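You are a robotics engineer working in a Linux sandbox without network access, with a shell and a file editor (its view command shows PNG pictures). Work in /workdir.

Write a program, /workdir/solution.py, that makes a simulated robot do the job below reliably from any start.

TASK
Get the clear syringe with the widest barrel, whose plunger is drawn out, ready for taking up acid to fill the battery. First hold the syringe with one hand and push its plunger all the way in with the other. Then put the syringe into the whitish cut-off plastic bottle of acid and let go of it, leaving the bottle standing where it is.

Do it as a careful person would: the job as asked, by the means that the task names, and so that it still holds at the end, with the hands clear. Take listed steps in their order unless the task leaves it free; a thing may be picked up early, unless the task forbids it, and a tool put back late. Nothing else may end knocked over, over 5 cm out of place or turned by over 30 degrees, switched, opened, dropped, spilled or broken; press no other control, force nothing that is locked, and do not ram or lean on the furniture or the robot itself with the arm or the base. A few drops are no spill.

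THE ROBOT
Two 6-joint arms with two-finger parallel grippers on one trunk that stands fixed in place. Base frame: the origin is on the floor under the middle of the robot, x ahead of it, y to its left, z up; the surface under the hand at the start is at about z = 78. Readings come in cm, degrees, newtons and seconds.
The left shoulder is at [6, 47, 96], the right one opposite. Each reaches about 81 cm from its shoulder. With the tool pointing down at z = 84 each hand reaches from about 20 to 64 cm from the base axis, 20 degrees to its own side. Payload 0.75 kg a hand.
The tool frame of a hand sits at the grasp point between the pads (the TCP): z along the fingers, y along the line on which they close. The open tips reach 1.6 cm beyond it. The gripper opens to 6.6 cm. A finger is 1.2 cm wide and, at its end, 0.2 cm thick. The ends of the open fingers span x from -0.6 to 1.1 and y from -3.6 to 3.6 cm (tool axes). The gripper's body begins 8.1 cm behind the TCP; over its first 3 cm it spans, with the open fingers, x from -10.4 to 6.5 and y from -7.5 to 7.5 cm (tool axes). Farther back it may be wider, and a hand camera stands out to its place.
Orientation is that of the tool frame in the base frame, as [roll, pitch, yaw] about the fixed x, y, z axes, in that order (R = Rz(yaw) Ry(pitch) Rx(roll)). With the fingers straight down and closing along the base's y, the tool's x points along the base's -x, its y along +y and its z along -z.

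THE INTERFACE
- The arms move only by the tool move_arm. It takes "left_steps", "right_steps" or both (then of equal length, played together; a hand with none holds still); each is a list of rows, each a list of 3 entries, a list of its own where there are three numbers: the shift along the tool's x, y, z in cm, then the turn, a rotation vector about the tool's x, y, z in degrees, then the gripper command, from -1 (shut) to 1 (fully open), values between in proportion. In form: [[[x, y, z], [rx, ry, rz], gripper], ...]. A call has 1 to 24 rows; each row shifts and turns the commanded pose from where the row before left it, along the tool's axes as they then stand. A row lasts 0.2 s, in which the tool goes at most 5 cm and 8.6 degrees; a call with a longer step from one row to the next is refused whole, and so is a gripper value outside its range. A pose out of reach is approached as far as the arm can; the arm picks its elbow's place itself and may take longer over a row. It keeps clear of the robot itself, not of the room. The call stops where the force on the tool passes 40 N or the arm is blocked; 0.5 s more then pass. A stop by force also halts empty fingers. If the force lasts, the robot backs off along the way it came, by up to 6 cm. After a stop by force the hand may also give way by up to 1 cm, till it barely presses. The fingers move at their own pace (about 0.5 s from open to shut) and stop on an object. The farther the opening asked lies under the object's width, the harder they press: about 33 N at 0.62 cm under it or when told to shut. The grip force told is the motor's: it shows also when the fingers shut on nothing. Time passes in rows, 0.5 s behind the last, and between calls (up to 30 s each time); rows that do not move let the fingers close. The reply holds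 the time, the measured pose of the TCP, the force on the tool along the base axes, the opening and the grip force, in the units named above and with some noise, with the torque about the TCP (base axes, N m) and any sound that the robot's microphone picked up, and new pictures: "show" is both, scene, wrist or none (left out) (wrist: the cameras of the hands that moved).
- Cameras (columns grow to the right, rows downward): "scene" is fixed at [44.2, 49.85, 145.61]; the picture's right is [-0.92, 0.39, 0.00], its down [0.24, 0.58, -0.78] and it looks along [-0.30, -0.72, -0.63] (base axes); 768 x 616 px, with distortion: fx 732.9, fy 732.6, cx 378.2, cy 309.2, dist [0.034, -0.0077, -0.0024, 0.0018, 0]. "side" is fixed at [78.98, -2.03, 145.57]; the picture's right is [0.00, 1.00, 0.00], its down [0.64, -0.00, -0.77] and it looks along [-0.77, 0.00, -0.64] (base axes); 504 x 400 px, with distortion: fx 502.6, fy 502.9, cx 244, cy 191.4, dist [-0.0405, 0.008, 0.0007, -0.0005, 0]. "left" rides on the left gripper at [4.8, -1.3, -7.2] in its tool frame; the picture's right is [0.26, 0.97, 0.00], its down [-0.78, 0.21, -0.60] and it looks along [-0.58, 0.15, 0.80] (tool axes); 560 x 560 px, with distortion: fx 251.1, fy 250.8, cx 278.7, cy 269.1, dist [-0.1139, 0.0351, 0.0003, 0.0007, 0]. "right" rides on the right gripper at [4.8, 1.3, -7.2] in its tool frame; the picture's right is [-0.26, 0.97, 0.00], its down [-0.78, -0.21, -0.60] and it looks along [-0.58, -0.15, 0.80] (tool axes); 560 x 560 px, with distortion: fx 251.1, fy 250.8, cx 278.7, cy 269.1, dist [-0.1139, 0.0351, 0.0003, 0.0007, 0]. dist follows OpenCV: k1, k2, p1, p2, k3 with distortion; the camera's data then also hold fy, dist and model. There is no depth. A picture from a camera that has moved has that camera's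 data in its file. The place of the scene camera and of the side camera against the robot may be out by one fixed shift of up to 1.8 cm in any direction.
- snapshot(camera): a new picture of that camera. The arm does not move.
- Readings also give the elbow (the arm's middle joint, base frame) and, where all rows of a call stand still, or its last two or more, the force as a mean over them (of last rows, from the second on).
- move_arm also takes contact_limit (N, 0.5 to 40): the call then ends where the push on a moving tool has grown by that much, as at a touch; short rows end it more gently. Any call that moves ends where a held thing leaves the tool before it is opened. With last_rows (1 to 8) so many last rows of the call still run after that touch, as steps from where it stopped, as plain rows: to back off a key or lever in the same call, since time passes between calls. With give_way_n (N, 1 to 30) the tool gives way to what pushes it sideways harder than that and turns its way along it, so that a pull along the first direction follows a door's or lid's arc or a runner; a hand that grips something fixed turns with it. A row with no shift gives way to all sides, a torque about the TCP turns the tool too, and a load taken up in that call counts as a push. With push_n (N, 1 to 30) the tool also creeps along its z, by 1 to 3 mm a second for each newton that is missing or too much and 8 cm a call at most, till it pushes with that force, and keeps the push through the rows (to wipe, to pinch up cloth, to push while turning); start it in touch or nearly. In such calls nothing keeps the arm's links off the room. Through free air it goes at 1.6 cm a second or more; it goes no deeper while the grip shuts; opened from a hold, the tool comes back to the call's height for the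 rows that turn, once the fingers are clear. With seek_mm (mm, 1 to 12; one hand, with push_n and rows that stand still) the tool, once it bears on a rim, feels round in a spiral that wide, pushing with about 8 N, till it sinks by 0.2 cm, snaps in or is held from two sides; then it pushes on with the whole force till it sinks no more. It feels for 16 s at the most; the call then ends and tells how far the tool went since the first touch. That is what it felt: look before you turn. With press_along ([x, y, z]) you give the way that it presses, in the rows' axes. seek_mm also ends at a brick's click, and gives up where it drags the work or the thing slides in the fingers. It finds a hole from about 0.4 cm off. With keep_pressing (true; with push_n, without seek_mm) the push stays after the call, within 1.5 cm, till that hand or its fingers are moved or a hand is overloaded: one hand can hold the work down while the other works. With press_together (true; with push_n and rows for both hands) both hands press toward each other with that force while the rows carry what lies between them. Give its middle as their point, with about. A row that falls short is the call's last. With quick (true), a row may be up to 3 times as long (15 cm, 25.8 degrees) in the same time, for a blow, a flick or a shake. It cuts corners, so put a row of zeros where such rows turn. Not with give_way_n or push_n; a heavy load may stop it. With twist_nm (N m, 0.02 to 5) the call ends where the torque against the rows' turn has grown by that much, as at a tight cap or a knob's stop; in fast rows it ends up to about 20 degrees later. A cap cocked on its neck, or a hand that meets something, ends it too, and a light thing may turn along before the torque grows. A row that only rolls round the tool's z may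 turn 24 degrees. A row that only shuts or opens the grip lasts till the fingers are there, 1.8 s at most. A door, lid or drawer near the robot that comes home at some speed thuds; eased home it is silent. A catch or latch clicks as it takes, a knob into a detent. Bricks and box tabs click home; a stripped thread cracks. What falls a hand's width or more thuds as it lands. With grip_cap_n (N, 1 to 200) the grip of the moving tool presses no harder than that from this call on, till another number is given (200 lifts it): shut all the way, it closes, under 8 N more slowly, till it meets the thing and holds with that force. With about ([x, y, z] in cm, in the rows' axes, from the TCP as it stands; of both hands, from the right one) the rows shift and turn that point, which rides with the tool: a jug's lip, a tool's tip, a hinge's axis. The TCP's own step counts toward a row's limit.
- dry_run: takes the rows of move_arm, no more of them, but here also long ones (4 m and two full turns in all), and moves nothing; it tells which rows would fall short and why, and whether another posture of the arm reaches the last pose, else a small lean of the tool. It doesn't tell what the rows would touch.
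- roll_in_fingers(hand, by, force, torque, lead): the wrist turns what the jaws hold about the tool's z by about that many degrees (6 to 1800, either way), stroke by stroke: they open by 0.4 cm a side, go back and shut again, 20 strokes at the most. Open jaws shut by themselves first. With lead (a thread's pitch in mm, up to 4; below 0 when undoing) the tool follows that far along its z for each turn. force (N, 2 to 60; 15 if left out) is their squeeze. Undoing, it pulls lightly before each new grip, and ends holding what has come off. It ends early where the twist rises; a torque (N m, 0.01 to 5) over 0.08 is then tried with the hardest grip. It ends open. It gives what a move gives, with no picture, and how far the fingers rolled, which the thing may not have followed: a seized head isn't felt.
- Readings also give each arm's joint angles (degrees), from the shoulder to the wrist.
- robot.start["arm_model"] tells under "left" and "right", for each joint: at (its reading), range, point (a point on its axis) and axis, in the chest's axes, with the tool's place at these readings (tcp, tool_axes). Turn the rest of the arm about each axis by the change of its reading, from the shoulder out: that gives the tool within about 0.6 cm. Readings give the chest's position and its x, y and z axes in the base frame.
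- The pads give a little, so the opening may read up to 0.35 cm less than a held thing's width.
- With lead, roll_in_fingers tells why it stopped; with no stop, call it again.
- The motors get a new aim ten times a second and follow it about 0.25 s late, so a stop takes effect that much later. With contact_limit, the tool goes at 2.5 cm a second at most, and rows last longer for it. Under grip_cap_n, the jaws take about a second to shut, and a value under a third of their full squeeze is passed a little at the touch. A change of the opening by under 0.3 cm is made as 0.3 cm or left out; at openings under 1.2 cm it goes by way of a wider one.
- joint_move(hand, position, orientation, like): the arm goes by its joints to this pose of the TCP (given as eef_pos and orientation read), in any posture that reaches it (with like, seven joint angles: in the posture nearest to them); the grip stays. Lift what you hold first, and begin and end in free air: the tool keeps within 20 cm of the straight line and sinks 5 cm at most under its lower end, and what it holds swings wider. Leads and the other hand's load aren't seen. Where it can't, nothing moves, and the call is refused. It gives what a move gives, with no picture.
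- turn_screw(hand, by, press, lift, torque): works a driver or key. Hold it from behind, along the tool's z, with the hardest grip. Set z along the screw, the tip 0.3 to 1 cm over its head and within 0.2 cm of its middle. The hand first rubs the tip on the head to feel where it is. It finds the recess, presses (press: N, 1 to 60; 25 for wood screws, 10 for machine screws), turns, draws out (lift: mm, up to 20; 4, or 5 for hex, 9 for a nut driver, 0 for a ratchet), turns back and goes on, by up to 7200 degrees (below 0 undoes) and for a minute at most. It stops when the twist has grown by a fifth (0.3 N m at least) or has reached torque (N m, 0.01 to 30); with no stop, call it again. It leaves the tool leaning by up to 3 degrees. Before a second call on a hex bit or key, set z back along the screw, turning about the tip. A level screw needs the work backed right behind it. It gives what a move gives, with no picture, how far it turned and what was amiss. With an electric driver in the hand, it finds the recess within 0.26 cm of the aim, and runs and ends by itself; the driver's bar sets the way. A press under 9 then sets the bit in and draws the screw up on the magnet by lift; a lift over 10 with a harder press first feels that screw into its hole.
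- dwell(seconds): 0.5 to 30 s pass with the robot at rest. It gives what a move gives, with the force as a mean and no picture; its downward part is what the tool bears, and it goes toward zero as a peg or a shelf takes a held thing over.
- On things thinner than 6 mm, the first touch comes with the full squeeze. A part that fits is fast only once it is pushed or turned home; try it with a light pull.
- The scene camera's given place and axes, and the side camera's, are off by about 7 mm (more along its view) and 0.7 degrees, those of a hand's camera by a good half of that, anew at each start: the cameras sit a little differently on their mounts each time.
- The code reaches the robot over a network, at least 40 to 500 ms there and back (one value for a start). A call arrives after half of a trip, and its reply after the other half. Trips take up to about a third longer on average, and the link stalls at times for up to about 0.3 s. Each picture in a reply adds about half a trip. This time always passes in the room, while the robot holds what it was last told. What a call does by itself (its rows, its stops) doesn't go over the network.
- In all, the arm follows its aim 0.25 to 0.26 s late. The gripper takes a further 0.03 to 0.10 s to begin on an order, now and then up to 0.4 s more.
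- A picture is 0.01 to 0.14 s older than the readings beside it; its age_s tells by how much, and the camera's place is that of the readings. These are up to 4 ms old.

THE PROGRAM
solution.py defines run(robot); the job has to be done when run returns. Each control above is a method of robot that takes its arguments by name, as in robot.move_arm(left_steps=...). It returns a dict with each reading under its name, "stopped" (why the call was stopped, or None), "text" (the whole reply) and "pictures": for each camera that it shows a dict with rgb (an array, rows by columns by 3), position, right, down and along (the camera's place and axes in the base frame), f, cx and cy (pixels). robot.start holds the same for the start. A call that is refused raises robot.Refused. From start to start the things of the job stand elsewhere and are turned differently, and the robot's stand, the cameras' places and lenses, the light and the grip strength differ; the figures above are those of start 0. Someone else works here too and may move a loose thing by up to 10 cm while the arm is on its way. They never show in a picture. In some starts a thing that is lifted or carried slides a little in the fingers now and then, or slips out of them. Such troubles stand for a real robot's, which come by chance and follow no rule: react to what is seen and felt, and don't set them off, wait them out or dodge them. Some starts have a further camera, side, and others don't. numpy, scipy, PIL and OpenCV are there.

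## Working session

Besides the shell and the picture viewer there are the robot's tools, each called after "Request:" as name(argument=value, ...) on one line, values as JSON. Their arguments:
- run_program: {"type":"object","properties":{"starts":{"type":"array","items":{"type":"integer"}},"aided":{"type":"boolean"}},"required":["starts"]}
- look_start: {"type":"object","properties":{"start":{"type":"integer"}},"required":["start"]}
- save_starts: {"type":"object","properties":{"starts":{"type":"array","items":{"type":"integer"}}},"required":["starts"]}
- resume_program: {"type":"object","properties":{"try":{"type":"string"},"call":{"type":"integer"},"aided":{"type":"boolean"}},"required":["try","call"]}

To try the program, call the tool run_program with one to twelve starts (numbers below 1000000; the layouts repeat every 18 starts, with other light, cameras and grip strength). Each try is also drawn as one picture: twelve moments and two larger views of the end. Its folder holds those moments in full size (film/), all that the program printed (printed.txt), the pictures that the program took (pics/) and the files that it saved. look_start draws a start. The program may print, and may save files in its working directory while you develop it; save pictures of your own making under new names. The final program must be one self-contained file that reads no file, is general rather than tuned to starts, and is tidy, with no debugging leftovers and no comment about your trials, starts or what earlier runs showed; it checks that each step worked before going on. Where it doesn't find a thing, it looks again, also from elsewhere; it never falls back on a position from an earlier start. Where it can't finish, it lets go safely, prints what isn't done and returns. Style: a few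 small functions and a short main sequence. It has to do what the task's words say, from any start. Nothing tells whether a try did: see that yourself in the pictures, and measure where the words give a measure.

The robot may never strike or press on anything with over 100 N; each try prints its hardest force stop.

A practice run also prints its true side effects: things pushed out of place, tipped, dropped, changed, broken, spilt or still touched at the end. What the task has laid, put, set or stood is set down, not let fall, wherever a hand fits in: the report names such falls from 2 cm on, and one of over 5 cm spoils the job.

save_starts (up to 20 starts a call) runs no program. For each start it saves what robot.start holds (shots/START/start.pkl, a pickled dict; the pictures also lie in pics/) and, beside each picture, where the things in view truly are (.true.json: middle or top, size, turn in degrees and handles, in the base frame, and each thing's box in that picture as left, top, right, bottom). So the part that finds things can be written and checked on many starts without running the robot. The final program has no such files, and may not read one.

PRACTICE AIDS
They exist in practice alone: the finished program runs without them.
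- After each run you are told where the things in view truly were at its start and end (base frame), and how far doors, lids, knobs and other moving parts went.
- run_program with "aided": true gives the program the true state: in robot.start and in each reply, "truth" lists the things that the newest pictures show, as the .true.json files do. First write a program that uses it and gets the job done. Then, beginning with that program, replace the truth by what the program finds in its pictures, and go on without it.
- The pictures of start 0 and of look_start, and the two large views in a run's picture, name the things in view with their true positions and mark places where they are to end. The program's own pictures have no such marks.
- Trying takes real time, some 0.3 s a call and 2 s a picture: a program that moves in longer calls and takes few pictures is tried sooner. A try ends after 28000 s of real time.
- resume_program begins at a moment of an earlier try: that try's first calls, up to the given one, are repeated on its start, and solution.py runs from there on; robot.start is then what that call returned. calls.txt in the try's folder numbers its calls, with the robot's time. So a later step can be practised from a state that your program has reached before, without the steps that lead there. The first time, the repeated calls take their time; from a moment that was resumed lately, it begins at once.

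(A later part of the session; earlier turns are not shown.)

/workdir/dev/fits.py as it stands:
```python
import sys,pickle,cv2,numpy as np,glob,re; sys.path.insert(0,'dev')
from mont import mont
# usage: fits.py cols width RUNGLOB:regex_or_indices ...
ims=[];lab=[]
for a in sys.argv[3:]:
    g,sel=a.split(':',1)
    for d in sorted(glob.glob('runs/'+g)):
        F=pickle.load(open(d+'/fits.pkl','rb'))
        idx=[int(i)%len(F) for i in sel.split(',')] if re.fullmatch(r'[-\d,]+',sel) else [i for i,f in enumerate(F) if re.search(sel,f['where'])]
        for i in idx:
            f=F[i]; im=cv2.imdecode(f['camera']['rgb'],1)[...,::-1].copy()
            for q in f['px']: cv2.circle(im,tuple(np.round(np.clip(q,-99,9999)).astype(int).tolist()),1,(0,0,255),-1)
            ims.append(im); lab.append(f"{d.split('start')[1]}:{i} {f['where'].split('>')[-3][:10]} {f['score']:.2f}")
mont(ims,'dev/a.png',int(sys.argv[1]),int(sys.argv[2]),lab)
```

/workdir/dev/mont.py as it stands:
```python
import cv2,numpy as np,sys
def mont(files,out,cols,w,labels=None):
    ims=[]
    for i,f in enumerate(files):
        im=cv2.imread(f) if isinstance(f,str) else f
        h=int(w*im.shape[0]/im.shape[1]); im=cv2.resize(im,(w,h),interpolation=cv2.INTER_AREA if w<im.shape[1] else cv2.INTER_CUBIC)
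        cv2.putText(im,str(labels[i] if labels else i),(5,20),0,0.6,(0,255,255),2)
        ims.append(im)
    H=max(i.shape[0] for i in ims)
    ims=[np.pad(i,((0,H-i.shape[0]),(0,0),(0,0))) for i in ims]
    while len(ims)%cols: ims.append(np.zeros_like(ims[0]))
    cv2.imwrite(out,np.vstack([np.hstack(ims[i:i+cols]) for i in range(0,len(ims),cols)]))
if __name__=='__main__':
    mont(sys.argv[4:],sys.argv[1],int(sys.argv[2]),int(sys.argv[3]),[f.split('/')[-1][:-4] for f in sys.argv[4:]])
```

```bash
cd /workdir && sed -n '14,200p' runs/007_start0/trace.txt | cut -c1-250; cat runs/007_start0/calls.txt | tail -5
```

```text
11 t14.5 survey>calibrate R [ 33.41  -6.48 108.09] lag [ 0.16 -0.15  0.  ] z [ 0.24 -0.02 -0.97] Fz -8.1 w 6.6 q [ 61  24  50 -13 100  58] 
12    pic right  SYR [24.6, 6.8, 78.7] ax [0.91, 0.41, 0.02] now 3.5 BOT [38.3, -12.6, 84.3] -27.0
13 t16.4 survey>calibrate R [ 38.64  -6.53 110.24] lag [ 0.55 -0.19  0.19] z [ 0.48 -0.02 -0.87] Fz -10.7 w 6.6 q [ 61  24  50 -26  92  57] 
14    pic right  SYR [24.6, 6.8, 78.7] ax [0.91, 0.41, 0.02] now 3.5 BOT [38.3, -12.6, 84.3] -27.0
15 t18.4 survey>calibrate R [ 43.22  -6.31 113.46] lag [0.98 0.03 0.27] z [ 0.69 -0.01 -0.72] Fz 6.0 w 6.6 q [ 61  24  50 -38  83  58] 
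16    pic right  SYR [24.6, 6.8, 78.7] ax [0.91, 0.41, 0.02] now 3.5 BOT [38.3, -12.6, 84.3] -27.0
      = clear (0.76 <[ 43.22  -6.31 113.46] z[ 0.69 -0.01 -0.72] x[-0.72 -0.   -0.69]> 0.00) [fit 1] 0.0s  score 0.76 
      = calibrate None [fit 1] 0.2s  score 0.76 [-0.8  -0.1   0.23]
17 t23.0 survey>park>travel R [ 28.43 -42.11 109.81] lag [ 0.42 -0.1  -0.19] z [-0.    0.02 -1.  ] Fz 6.8 w 6.6 q [ 11 -23 103   1 100  11] 
18 t24.0 survey>park>travel R [ 28.38 -42.17 109.79] lag [ 0.37 -0.16 -0.21] z [-0.    0.02 -1.  ] Fz 6.7 w 6.6 q [ 11 -23 103   1 100  11] 
19    pic scene  SYR [24.6, 6.8, 78.7] ax [0.91, 0.41, 0.02] now 3.5 BOT [38.3, -12.6, 84.3] -27.0
20    pic side  SYR [24.6, 6.8, 78.7] ax [0.91, 0.41, 0.02] now 3.5 BOT [38.3, -12.6, 84.3] -27.0
      = find <[ 38.61 -12.56  78.8 ] z[0. 0. 1.] x[ 0.9  -0.44  0.  ]> [fit 3] 2.2s  score 0.80 
      = survey (21.00 <[ 38.61 -12.56  78.8 ] z[0. 0. 1.] x[ 0.9  -0.44  0.  ]>) [fit 3] 2.6s  score 0.80 
21    pic scene  SYR [24.6, 6.8, 78.7] ax [0.91, 0.41, 0.02] now 3.5 BOT [38.3, -12.6, 84.3] -27.0
22    pic side  SYR [24.6, 6.8, 78.7] ax [0.91, 0.41, 0.02] now 3.5 BOT [38.3, -12.6, 84.3] -27.0
      = find <[29.89  5.65 78.76] z[ 0.92  0.4  -0.  ] x[-0.4   0.92 -0.01]> [fit 5] 1.7s  score 0.83 
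      = plan_grasp (0.00 <[27.14  4.46 78.  ] z[ 0.  0. -1.] x[0.92 0.4  0.  ]>) [fit 5] 0.0s  score 0.83 
      = plan_grasp (0.00 <[27.14  4.46 78.  ] z[ 0.  0. -1.] x[0.92 0.4  0.  ]>) [fit 5] 0.0s  score 0.83 
      = plan_grasp (0.00 <[27.14  4.46 78.  ] z[ 0.  0. -1.] x[0.92 0.4  0.  ]>) [fit 5] 0.0s  score 0.83 
      = plan_grasp (0.00 <[27.14  4.46 78.  ] z[ 0.  0. -1.] x[0.92 0.4  0.  ]>) [fit 5] 0.0s  score 0.83 
      = choose_hands (left right <[29.89  5.65 78.76] z[ 0.92  0.4  -0.  ] x[-0.4   0.92 -0.01]>) [fit 5] 1.8s  score 0.83 
23 t31.6 pick_up>grip L [ 28.15  41.96 109.74] lag [ 0.14 -0.03 -0.26] z [-0.01 -0.01 -1.  ] Fz -0.4 w 3.99 q [ 12 -23 103   1 101  12] 
      = plan_grasp (0.00 <[27.14  4.46 78.  ] z[ 0.  0. -1.] x[0.92 0.4  0.  ]>) [fit 5] 0.0s  score 0.83 
24 t37.3 pick_up>travel L [ 27.71   6.2  106.63] lag [0.58 1.74 0.33] z [ 0. -0. -1.] Fz -11.1 w 3.99 q [ 62  22  55   0 103 -89] 
25 t38.3 pick_up>travel L [ 27.64   4.63 106.52] lag [0.51 0.17 0.22] z [ 0. -0. -1.] Fz -11.7 w 3.99 q [ 63  26  49   0 105 -93] 
26 t40.7 pick_up>travel L [27.75  4.42 87.78] lag [ 0.61 -0.04  0.78] z [ 0.01 -0.01 -1.  ] Fz 6.6 w 3.99 q [ 63  28  82   0  69 -93] 
27 t41.7 pick_up>view L [27.76  4.41 87.74] lag [ 0.62 -0.05  0.74] z [ 0.01 -0.01 -1.  ] Fz 5.8 w 3.99 q [ 63  28  82   0  69 -93] 
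28    pic left  SYR [24.6, 6.8, 78.7] ax [0.91, 0.41, 0.02] now 3.5 BOT [38.3, -12.6, 84.3] -27.0
      = clear (0.82 <[29.03  7.48 78.91] z[0.92 0.38 0.02] x[-0.38  0.92 -0.  ]> 3.53) [fit 6] 0.0s  score 0.82 
      = plan_grasp (0.00 <[26.26  6.34 78.  ] z[ 0.  0. -1.] x[0.92 0.38 0.  ]>) [fit 6] 0.0s  score 0.82 
29 t45.2 pick_up L [26.93  6.15 82.61] lag [ 0.67 -0.19  0.61] z [ 0.01 -0.   -1.  ] Fz 6.8 w 3.99 q [ 63  29  91   0  59 -94] 
30 t46.2 pick_up>view L [26.91  6.19 82.56] lag [ 0.65 -0.16  0.56] z [ 0.01 -0.   -1.  ] Fz 5.3 w 3.99 q [ 63  29  91   0  59 -94] 
31    pic left  SYR [24.6, 6.8, 78.7] ax [0.91, 0.41, 0.02] now 3.5 BOT [38.3, -12.6, 84.3] -27.0
      = clear (0.83 <[28.7   7.54 78.91] z[0.93 0.37 0.05] x[-0.37  0.93 -0.  ]> 3.53) [fit 7] 0.0s  score 0.83 
32 t48.5 pick_up>touch_down>ease>nudge L [26.32  6.37 81.21] lag [ 0.85 -0.16  0.74] z [-0.01 -0.   -1.  ] Fz 5.3 w 3.99 q [ 64  30  93   1  57 -94]  GAP [-0.35 -0.2   1.71]
33 t49.9 pick_up>touch_down>ease>nudge L [25.9   6.47 80.09] lag [ 0.75 -0.11  0.62] z [-0.02 -0.   -1.  ] Fz 5.5 w 3.99 q [ 64  31  94   1  56 -96]  GAP [0.01 0.05 0.59]
34 t51.1 pick_up>touch_down>ease>nudge L [25.9   6.41 79.5 ] lag [ 0.73 -0.13  0.61] z [-0.02 -0.01 -1.  ] Fz 4.7 w 3.99 q [ 64  32  94   1  55 -96]  GAP [ 0.02 -0.   -0.  ]
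35 t52.2 pick_up>touch_down>nudge L [25.9   6.36 79.12] lag [ 0.72 -0.19  0.68] z [-0.02 -0.01 -1.  ] Fz 6.3 w 3.99 q [ 64  32  94   1  54 -96]  GAP [ 0.04 -0.05  1.12]
36 t53.2 pick_up>touch_down>nudge L [25.74  6.43 78.67] lag [ 0.54 -0.17  0.69] z [-0.02 -0.01 -1.  ] Fz 5.4 w 3.99 q [ 64  32  94   2  54 -95]  GAP [0.16 0.07 0.67]
37 t54.4 pick_up>touch_down>nudge L [25.89  6.55 77.98] lag [ 0.55 -0.04  0.44] z [-0.02 -0.   -1.  ] Fz 3.4 w 3.99 q [ 64  33  94   1  53 -95]  GAP [-0.02  0.13 -0.02]
38 t55.4 pick_up>touch_down>nudge L [25.99  6.42 77.82] lag [ 0.62 -0.07  0.73] z [-0.01 -0.01 -1.  ] Fz 7.8 w 3.96 q [ 64  34  94   1  52 -95]  GAP [-0.06 -0.02 -0.18]
39 t56.4 pick_up>touch_down>nudge L [26.01  6.38 77.8 ] lag [ 0.7  -0.11  1.16] z [-0.01 -0.01 -1.  ] Fz 15.9 w 3.87 q [ 64  34  94   1  52 -95]  GAP [-0.07 -0.07 -0.2 ]
40 t58.1 pick_up>grip L [26.15  6.03 77.75] lag [ 0.83 -0.46  1.11] z [-0.01 -0.02 -1.  ] Fz 9.8 w 1.17 q [ 64  34  94   1  51 -96] 
41 t60.1 pick_up>withdraw L [26.4   6.68 80.76] lag [ 0.21  0.55 -1.49] z [-0.02  0.01 -1.  ] Fz -9.3 w 1.17 q [ 63  31  93   1  58 -96] 
42 t61.1 pick_up>check_held>view L [26.4   6.68 80.75] lag [ 0.21  0.55 -1.49] z [-0.03  0.   -1.  ] Fz -8.9 w 1.17 q [ 63  31  93   1  58 -96] 
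43    pic left  SYR [25.1, 6.9, 81.7] ax [0.92, 0.4, 0.02] now 3.5 BOT [38.3, -12.6, 84.3] -27.0
      = check_held 3.38 [fit 8] 0.4s <[ 2.65  0.05 -0.89] z[ 1.    0.   -0.06] x[ 0.   -1.   -0.01]> score 0.66 
      = plan_presenting (<[33.3  -5.34 93.24] z[ 0.02 -0.98 -0.2 ] x[-0.09 -0.2   0.98]> 1) [fit 8] 0.5s  score 0.66 
44 t65.4 present>travel L [ 26.66   6.14 105.71] lag [ 0.46  0.02 -0.59] z [-0.01 -0.01 -1.  ] Fz -8.8 w 1.17 q [ 63  20  59   1 100 -95] 
45 t71.0 present>travel L [ 31.39  -3.69 106.79] lag [-1.91  1.64  0.49] z [ 0.   -0.86 -0.51] Fz 2.8 w 1.17 q [52 11 91 56 40 36] 
46 t73.6 present>travel L [ 33.54  -6.79 108.36] lag [ 0.24 -1.45  2.06] z [ 0.02 -0.98 -0.2 ] Fz 4.1 w 1.17 q [50 17 94 98 38 64] 
47 t75.7 present>travel L [33.68 -7.01 95.48] lag [ 0.38 -1.67  2.24] z [ 0.02 -0.98 -0.2 ] Fz 5.3 w 1.17 q [ 50  30 101 120  45  36] 
48 t77.4 present>grip R [ 28.36 -42.19 109.78] lag [ 0.35 -0.18 -0.22] z [-0.    0.02 -1.  ] Fz 6.0 w 3.99 q [ 11 -23 103   1 100  11] 
49 t83.2 present>travel R [ 31.89 -13.63 112.05] lag [-0.04 -5.01  0.06] z [ 0.09  0.13 -0.99] Fz -12.1 w 3.99 q [  52    8   66    0   97 -106] 
50 t84.8 present>travel R [ 32.58  -8.73 112.43] lag [ 0.64 -0.12  0.44] z [ 0.1   0.15 -0.98] Fz -15.0 w 3.99 q [  56   17   52    0  100 -125] 
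51 t85.8 present>travel R [ 32.59  -8.68 112.43] lag [ 0.65 -0.07  0.44] z [ 0.1   0.15 -0.98] Fz -15.3 w 3.99 q [  56   17   52    0  100 -125] 
52 t86.8 push_plunger>check_held>view L [33.68 -7.01 95.44] lag [ 0.38 -1.67  2.2 ] z [ 0.02 -0.98 -0.2 ] Fz 5.3 w 1.17 q [ 50  30 102 121  45  36] 
53    pic left  SYR [35.0, -5.7, 95.1] ax [-0.07, -0.07, 1.0] now 3.5 BOT [38.3, -12.6, 84.3] -27.0
      = check_held 0.70 [fit 9] 0.5s <[ 2.67  0.06 -0.91] z[ 1.    0.   -0.06] x[ 0.   -1.    0.01]> score 0.46 
54 t90.0 push_plunger>line_up R [ 33.35  -7.6  105.75] lag [0.75 0.03 0.24] z [ 0.1   0.13 -0.99] Fz 7.7 w 3.99 q [  56   17   65   -1   88 -124] 
55 t91.0 push_plunger>line_up>view R [ 33.36  -7.6  105.7 ] lag [0.76 0.03 0.19] z [ 0.1   0.13 -0.99] Fz 8.5 w 3.99 q [  56   17   65   -1   88 -124] 
56    pic right  SYR [35.0, -5.7, 95.1] ax [-0.07, -0.07, 1.0] now 3.5 BOT [38.3, -12.6, 84.3] -27.0
      = clear (0.67 <[34.55 -6.93 99.32] z[-0.02 -0.14  0.99] x[ 1.   -0.02  0.01]> 0.70) [fit 10] 0.0s  score 0.67 
57 t93.1 push_plunger>line_up R [ 34.88  -7.47 104.12] lag [0.39 0.1  0.45] z [ 0.02  0.15 -0.99] Fz -10.3 w 3.99 q [  52   21   63    4   89 -126] 
58 t94.1 push_plunger>line_up>view R [ 34.89  -7.43 104.1 ] lag [0.41 0.14 0.43] z [ 0.02  0.15 -0.99] Fz -6.3 w 3.99 q [  52   21   63    4   89 -126] 
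59    pic right  SYR [35.0, -5.7, 95.1] ax [-0.07, -0.07, 1.0] now 3.5 BOT [38.3, -12.6, 84.3] -27.0
      = clear (0.77 <[34.48 -6.67 99.34] z[ 0.11 -0.23  0.97] x[ 0.99 -0.05 -0.12]> 0.70) [fit 11] 0.0s  score 0.77 
      = line_up <[ 3.66 -1.19 -1.08] z[ 0.98 -0.2   0.04] x[-0.21 -0.97  0.09]> [fit 11] 0.3s  score 0.77 
60 t96.4 push_plunger>grip R [ 34.88  -7.42 104.1 ] lag [0.4  0.14 0.43] z [ 0.02  0.15 -0.99] Fz 0.0 w 1.38 q [  52   21   63    4   89 -126] 
61 t97.6 push_plunger>nudge (l moved [ 0.    0.   -0.16]) R [ 34.9   -7.45 103.92] lag [0.4  0.26 1.01] z [ 0.03  0.14 -0.99] Fz 7.2 w 1.38 q [  52   21   63    4   89 -125]  GAP [0.11 0.33 4.68]
62 t98.8 push_plunger>nudge (l moved [-0.08  0.09 -0.89]) R [ 34.9   -7.47 102.91] lag [0.39 0.39 0.76] z [ 0.03  0.14 -0.99] Fz 12.6 w 1.38 q [  52   21   65    4   87 -123]  GAP [0.01 0.14 3.87]
63 t100.1 push_plunger>nudge (l moved [-0.06  0.01 -0.09]) R [ 34.88  -7.45 102.43] lag [0.38 0.53 1.04] z [ 0.03  0.13 -0.99] Fz 14.6 w 1.38 q [  53   21   66    3   86 -123]  GAP [0.07 0.28 4.27]
64 t101.3 push_plunger>nudge (l moved [-0.11 -0.06 -0.  ]) R [ 34.78  -7.51 101.86] lag [0.37 0.52 1.21] z [ 0.04  0.12 -0.99] Fz 14.4 w 1.32 q [  53   21   67    2   85 -123]  GAP [0.04 0.1  3.82]
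65 t102.5 push_plunger>nudge (l moved [-0.11 -0.05 -0.03]) R [ 34.72  -7.52 101.37] lag [0.45 0.47 1.41] z [ 0.04  0.12 -0.99] Fz 13.4 w 1.32 q [  53   21   68    2   85 -123]  GAP [-0.07  0.04  3.34]
66 t103.8 push_plunger>nudge (l moved [-0.05 -0.02 -0.01]) R [ 34.67  -7.5  100.95] lag [0.63 0.39 1.67] z [ 0.04  0.12 -0.99] Fz 14.1 w 1.32 q [  53   21   69    2   84 -123]  GAP [-0.18  0.02  2.96]
67 t105.0 push_plunger>nudge (l moved [-0.11 -0.05 -0.02]) R [ 34.56  -7.49 100.37] lag [0.8  0.25 1.74] z [ 0.03  0.11 -0.99] Fz 15.1 w 1.38 q [  53   21   69    2   83 -123]  GAP [-0.21 -0.09  2.39]
68 t106.2 push_plunger>nudge (l moved [-0.15 -0.01 -0.06]) R [34.43 -7.42 99.66] lag [1.01 0.12 1.67] z [ 0.03  0.11 -0.99] Fz 13.7 w 1.38 q [  53   21   71    2   82 -122]  GAP [-0.29 -0.13  1.69]
69 t107.4 push_plunger>nudge (l moved [-0.16 -0.01 -0.17]) R [34.28 -7.41 99.13] lag [ 1.28 -0.13  1.75] z [ 0.02  0.11 -0.99] Fz 15.8 w 1.38 q [  53   21   71    3   82 -122]  GAP [-0.36 -0.21  1.24]
70 t108.7 push_plunger>nudge (l moved [-0.13  0.04 -0.35]) R [34.11 -7.36 98.78] lag [ 1.57 -0.38  2.  ] z [ 0.01  0.11 -0.99] Fz 17.6 w 1.38 q [  53   21   72    4   81 -122]  GAP [-0.38 -0.18  1.05]
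71 t109.9 push_plunger>nudge (l moved [-0.14  0.07 -0.48]) R [33.94 -7.33 98.32] lag [ 1.84 -0.63  2.15] z [ 0.    0.12 -0.99] Fz 18.8 w 1.38 q [  53   21   73    4   80 -122]  GAP [-0.36 -0.18  0.93]
72 t112.2 push_plunger>withdraw (l moved [ 0.34 -0.24  1.52]) R [ 34.27  -7.64 101.27] lag [ 0.34  0.17 -1.02] z [-0.01  0.11 -0.99] Fz -8.9 w 1.38 q [  53   22   66    4   88 -123] 
73 t113.2 push_plunger>check_held>view L [32.93 -7.25 94.64] lag [-0.37 -1.91  1.4 ] z [ 0.01 -0.98 -0.2 ] Fz 0.5 w 1.17 q [ 51  30 102 121  46  35] 
74    pic left  SYR [34.3, -5.9, 94.3] ax [-0.07, -0.13, 0.99] now 1.5 BOT [38.3, -12.6, 84.3] -27.0
      = check_held 1.25 [fit 12] 0.5s <[ 2.63  0.09 -0.52] z[ 1.    0.01 -0.03] x[ 0.01 -1.    0.04]> score 0.59 
PRINT   try: _log('start',_truth(robot.start)); _run(_Robot(robot))
                                            ~~~~^^^^^^^^^^^^^^^
  File "solution.py", line 715, in run
    push_plunger(holder, pusher, side)
    ~~~~~~~~~~~~^^^^^^^^^^^^^^^^^^^^^^
  File "solution.py", line 665, in push_plunger
    raise Trouble("the plunger is not all the way in")
<run_path>.Trouble: the plunger is not all the way in

70 108.7 s move_arm
71 109.9 s move_arm
72 112.2 s move_arm
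73 113.2 s move_arm
74 113.5 s snapshot
```

```bash
cd /workdir && grep -A60 'push_plunger>line_up' runs/007_start3/trace.txt | cut -c1-250;  python3 dev/fits.py 4 420 '007_start[013]:check_held|line_up'
```

```text
51 t64.6 push_plunger>line_up R [ 42.18  -3.69 106.37] lag [0.37 0.41 0.3 ] z [ 0.22  0.27 -0.94] Fz 7.4 w 4.0 q [50 30 46  1 84 47] 
52 t65.4 push_plunger>line_up>view R [ 42.18  -3.67 106.21] lag [0.38 0.43 0.14] z [ 0.22  0.27 -0.94] Fz 8.1 w 4.0 q [50 30 46  1 84 47] 
53    pic right  SYR [44.5, -0.8, 94.1] ax [-0.21, -0.24, 0.95] now 3.5 BOT [53.2, -9.8, 84.3] 178.0
      = clear (0.75 <[ 42.91  -1.71 100.34] z[-0.14 -0.28  0.95] x[0.99 0.03 0.15]> 1.68) [fit 10] 0.0s  score 0.75 
54 t66.8 push_plunger>line_up R [ 42.25  -2.73 105.95] lag [0.1  0.48 0.49] z [ 0.14  0.28 -0.95] Fz -10.8 w 4.0 q [49 36 36  4 91 46] 
55 t67.8 push_plunger>line_up>view R [ 42.29  -2.76 105.95] lag [0.13 0.44 0.49] z [ 0.14  0.28 -0.95] Fz -6.7 w 4.0 q [49 36 36  5 91 46] 
56    pic right  SYR [44.5, -0.8, 94.1] ax [-0.21, -0.24, 0.95] now 3.5 BOT [53.2, -9.8, 84.3] 178.0
      = clear (0.77 <[ 43.11  -1.65 100.14] z[-0.13 -0.3   0.95] x[ 0.99 -0.05  0.12]> 1.68) [fit 11] 0.0s  score 0.77 
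      = line_up <[ 4.83  0.06 -1.53] z[ 1.   -0.09  0.02] x[-0.09 -0.99  0.08]> [fit 11] 0.2s  score 0.77 
57 t69.4 push_plunger>grip R [ 42.32  -2.75 105.96] lag [0.16 0.46 0.5 ] z [ 0.14  0.28 -0.95] Fz -12.9 w 0.0 q [49 36 35  5 91 46] 
58 t70.4 push_plunger>nudge R [ 42.5   -2.9  104.37] lag [ 0.24  0.64 -0.26] z [ 0.13  0.26 -0.96] Fz 8.6 w 0.0 q [49 36 37  4 90 51]  GAP [-0.02 -0.08  4.45]
59 t71.5 push_plunger>nudge R [ 42.67  -2.86 103.5 ] lag [ 0.3   0.52 -0.46] z [ 0.13  0.25 -0.96] Fz 9.0 w 0.0 q [49 36 39  4 89 51]  GAP [0.04 0.15 3.59]
60 t72.5 push_plunger>nudge R [ 42.73  -2.74 103.29] lag [ 0.3   0.32 -0.04] z [ 0.13  0.26 -0.96] Fz 4.8 w 0.0 q [49 36 40  4 88 51]  GAP [0.07 0.09 3.35]
61 t73.4 push_plunger>nudge (l moved [-0.01  0.03 -0.24]) R [ 42.88  -2.56 102.9 ] lag [0.42 0.22 0.22] z [ 0.13  0.26 -0.96] Fz 9.3 w 0.0 q [49 36 40  4 87 51]  GAP [0.16 0.04 2.91]
62 t74.4 push_plunger>nudge (l moved [ 0.09  0.15 -0.51]) R [ 43.05  -2.47 102.36] lag [0.64 0.11 0.37] z [ 0.14  0.26 -0.96] Fz 9.2 w 0.0 q [49 36 41  4 86 51]  GAP [0.27 0.05 2.58]
63 t75.4 push_plunger>nudge (l moved [-0.02  0.02 -0.24]) R [ 43.1   -2.38 101.74] lag [ 0.74 -0.02  0.42] z [ 0.13  0.26 -0.96] Fz 13.8 w 0.0 q [48 36 42  4 85 51]  GAP [0.15 0.1  2.49]
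64 t76.4 push_plunger>nudge (l moved [-0.01  0.   -0.05]) R [ 43.08  -2.28 101.51] lag [ 0.81 -0.16  0.87] z [ 0.13  0.26 -0.96] Fz 12.9 w 0.0 q [48 36 43  4 84 50]  GAP [ 0.16 -0.    2.47]
65 t77.4 push_plunger>nudge (l moved [-0.03  0.01 -0.05]) R [ 43.03  -2.08 101.22] lag [ 0.84 -0.16  1.27] z [ 0.13  0.27 -0.95] Fz 10.9 w 0.0 q [48 36 44  5 83 50]  GAP [ 0.13 -0.13  2.19]
66 t78.4 push_plunger>nudge (l moved [-0.1  -0.05 -0.07]) R [ 43.05  -2.03 100.65] lag [ 0.93 -0.22  1.42] z [ 0.13  0.27 -0.95] Fz 8.7 w 0.0 q [48 36 44  5 82 50]  GAP [ 0.15 -0.02  1.68]
67 t79.4 push_plunger>nudge (l moved [-0.05 -0.02 -0.03]) R [ 43.07  -1.93 100.21] lag [ 1.06 -0.28  1.69] z [ 0.12  0.27 -0.95] Fz 12.3 w 0.0 q [48 36 45  5 82 51]  GAP [ 0.21 -0.05  1.28]
68 t80.4 push_plunger>nudge (l moved [-0.21 -0.11 -0.1 ]) R [43.02 -1.87 99.36] lag [ 1.13 -0.38  1.54] z [ 0.11  0.27 -0.96] Fz 12.8 w 0.0 q [48 37 46  5 81 51]  GAP [0.12 0.13 0.48]
69 t81.4 push_plunger>nudge (l moved [-0.05 -0.   -0.04]) R [42.98 -1.7  98.73] lag [ 1.27 -0.44  1.61] z [ 0.1   0.27 -0.96] Fz 7.2 w 0.0 q [48 38 46  6 81 50]  GAP [ 0.22  0.02 -0.13]
70 t83.2 push_plunger>withdraw (l moved [ 0.08 -0.07  0.19]) R [ 42.56  -2.31 102.49] lag [-0.02  0.46 -0.08] z [ 0.09  0.27 -0.96] Fz -9.9 w 0.0 q [48 38 39  6 88 51] 
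71 t84.0 push_plunger>check_held>view L [44.01 -1.79 94.07] lag [ 0.36 -1.78  1.09] z [ 0.06 -0.96 -0.29] Fz 0.3 w 1.18 q [ 37  34  91 100  47  44] 
72    pic left  SYR [44.3, -0.8, 92.9] ax [-0.21, -0.21, 0.95] now 0.3 BOT [53.2, -9.8, 84.3] 178.0
      = check_held 0.41 [fit 12] 0.5s <[ 2.91  0.   -0.93] z[ 1.    0.01 -0.06] x[ 0.01 -1.   -0.02]> score 0.69 
PRINT   try: _log('start',_truth(robot.start)); _run(_Robot(robot))
                                            ~~~~^^^^^^^^^^^^^^^
  File "solution.py", line 715, in run
    push_plunger(holder, pusher, side)
    ~~~~~~~~~~~~^^^^^^^^^^^^^^^^^^^^^^
  File "solution.py", line 665, in push_plunger
    raise Trouble("the plunger is not all the way in")
<run_path>.Trouble: the plunger is not all the way in
```

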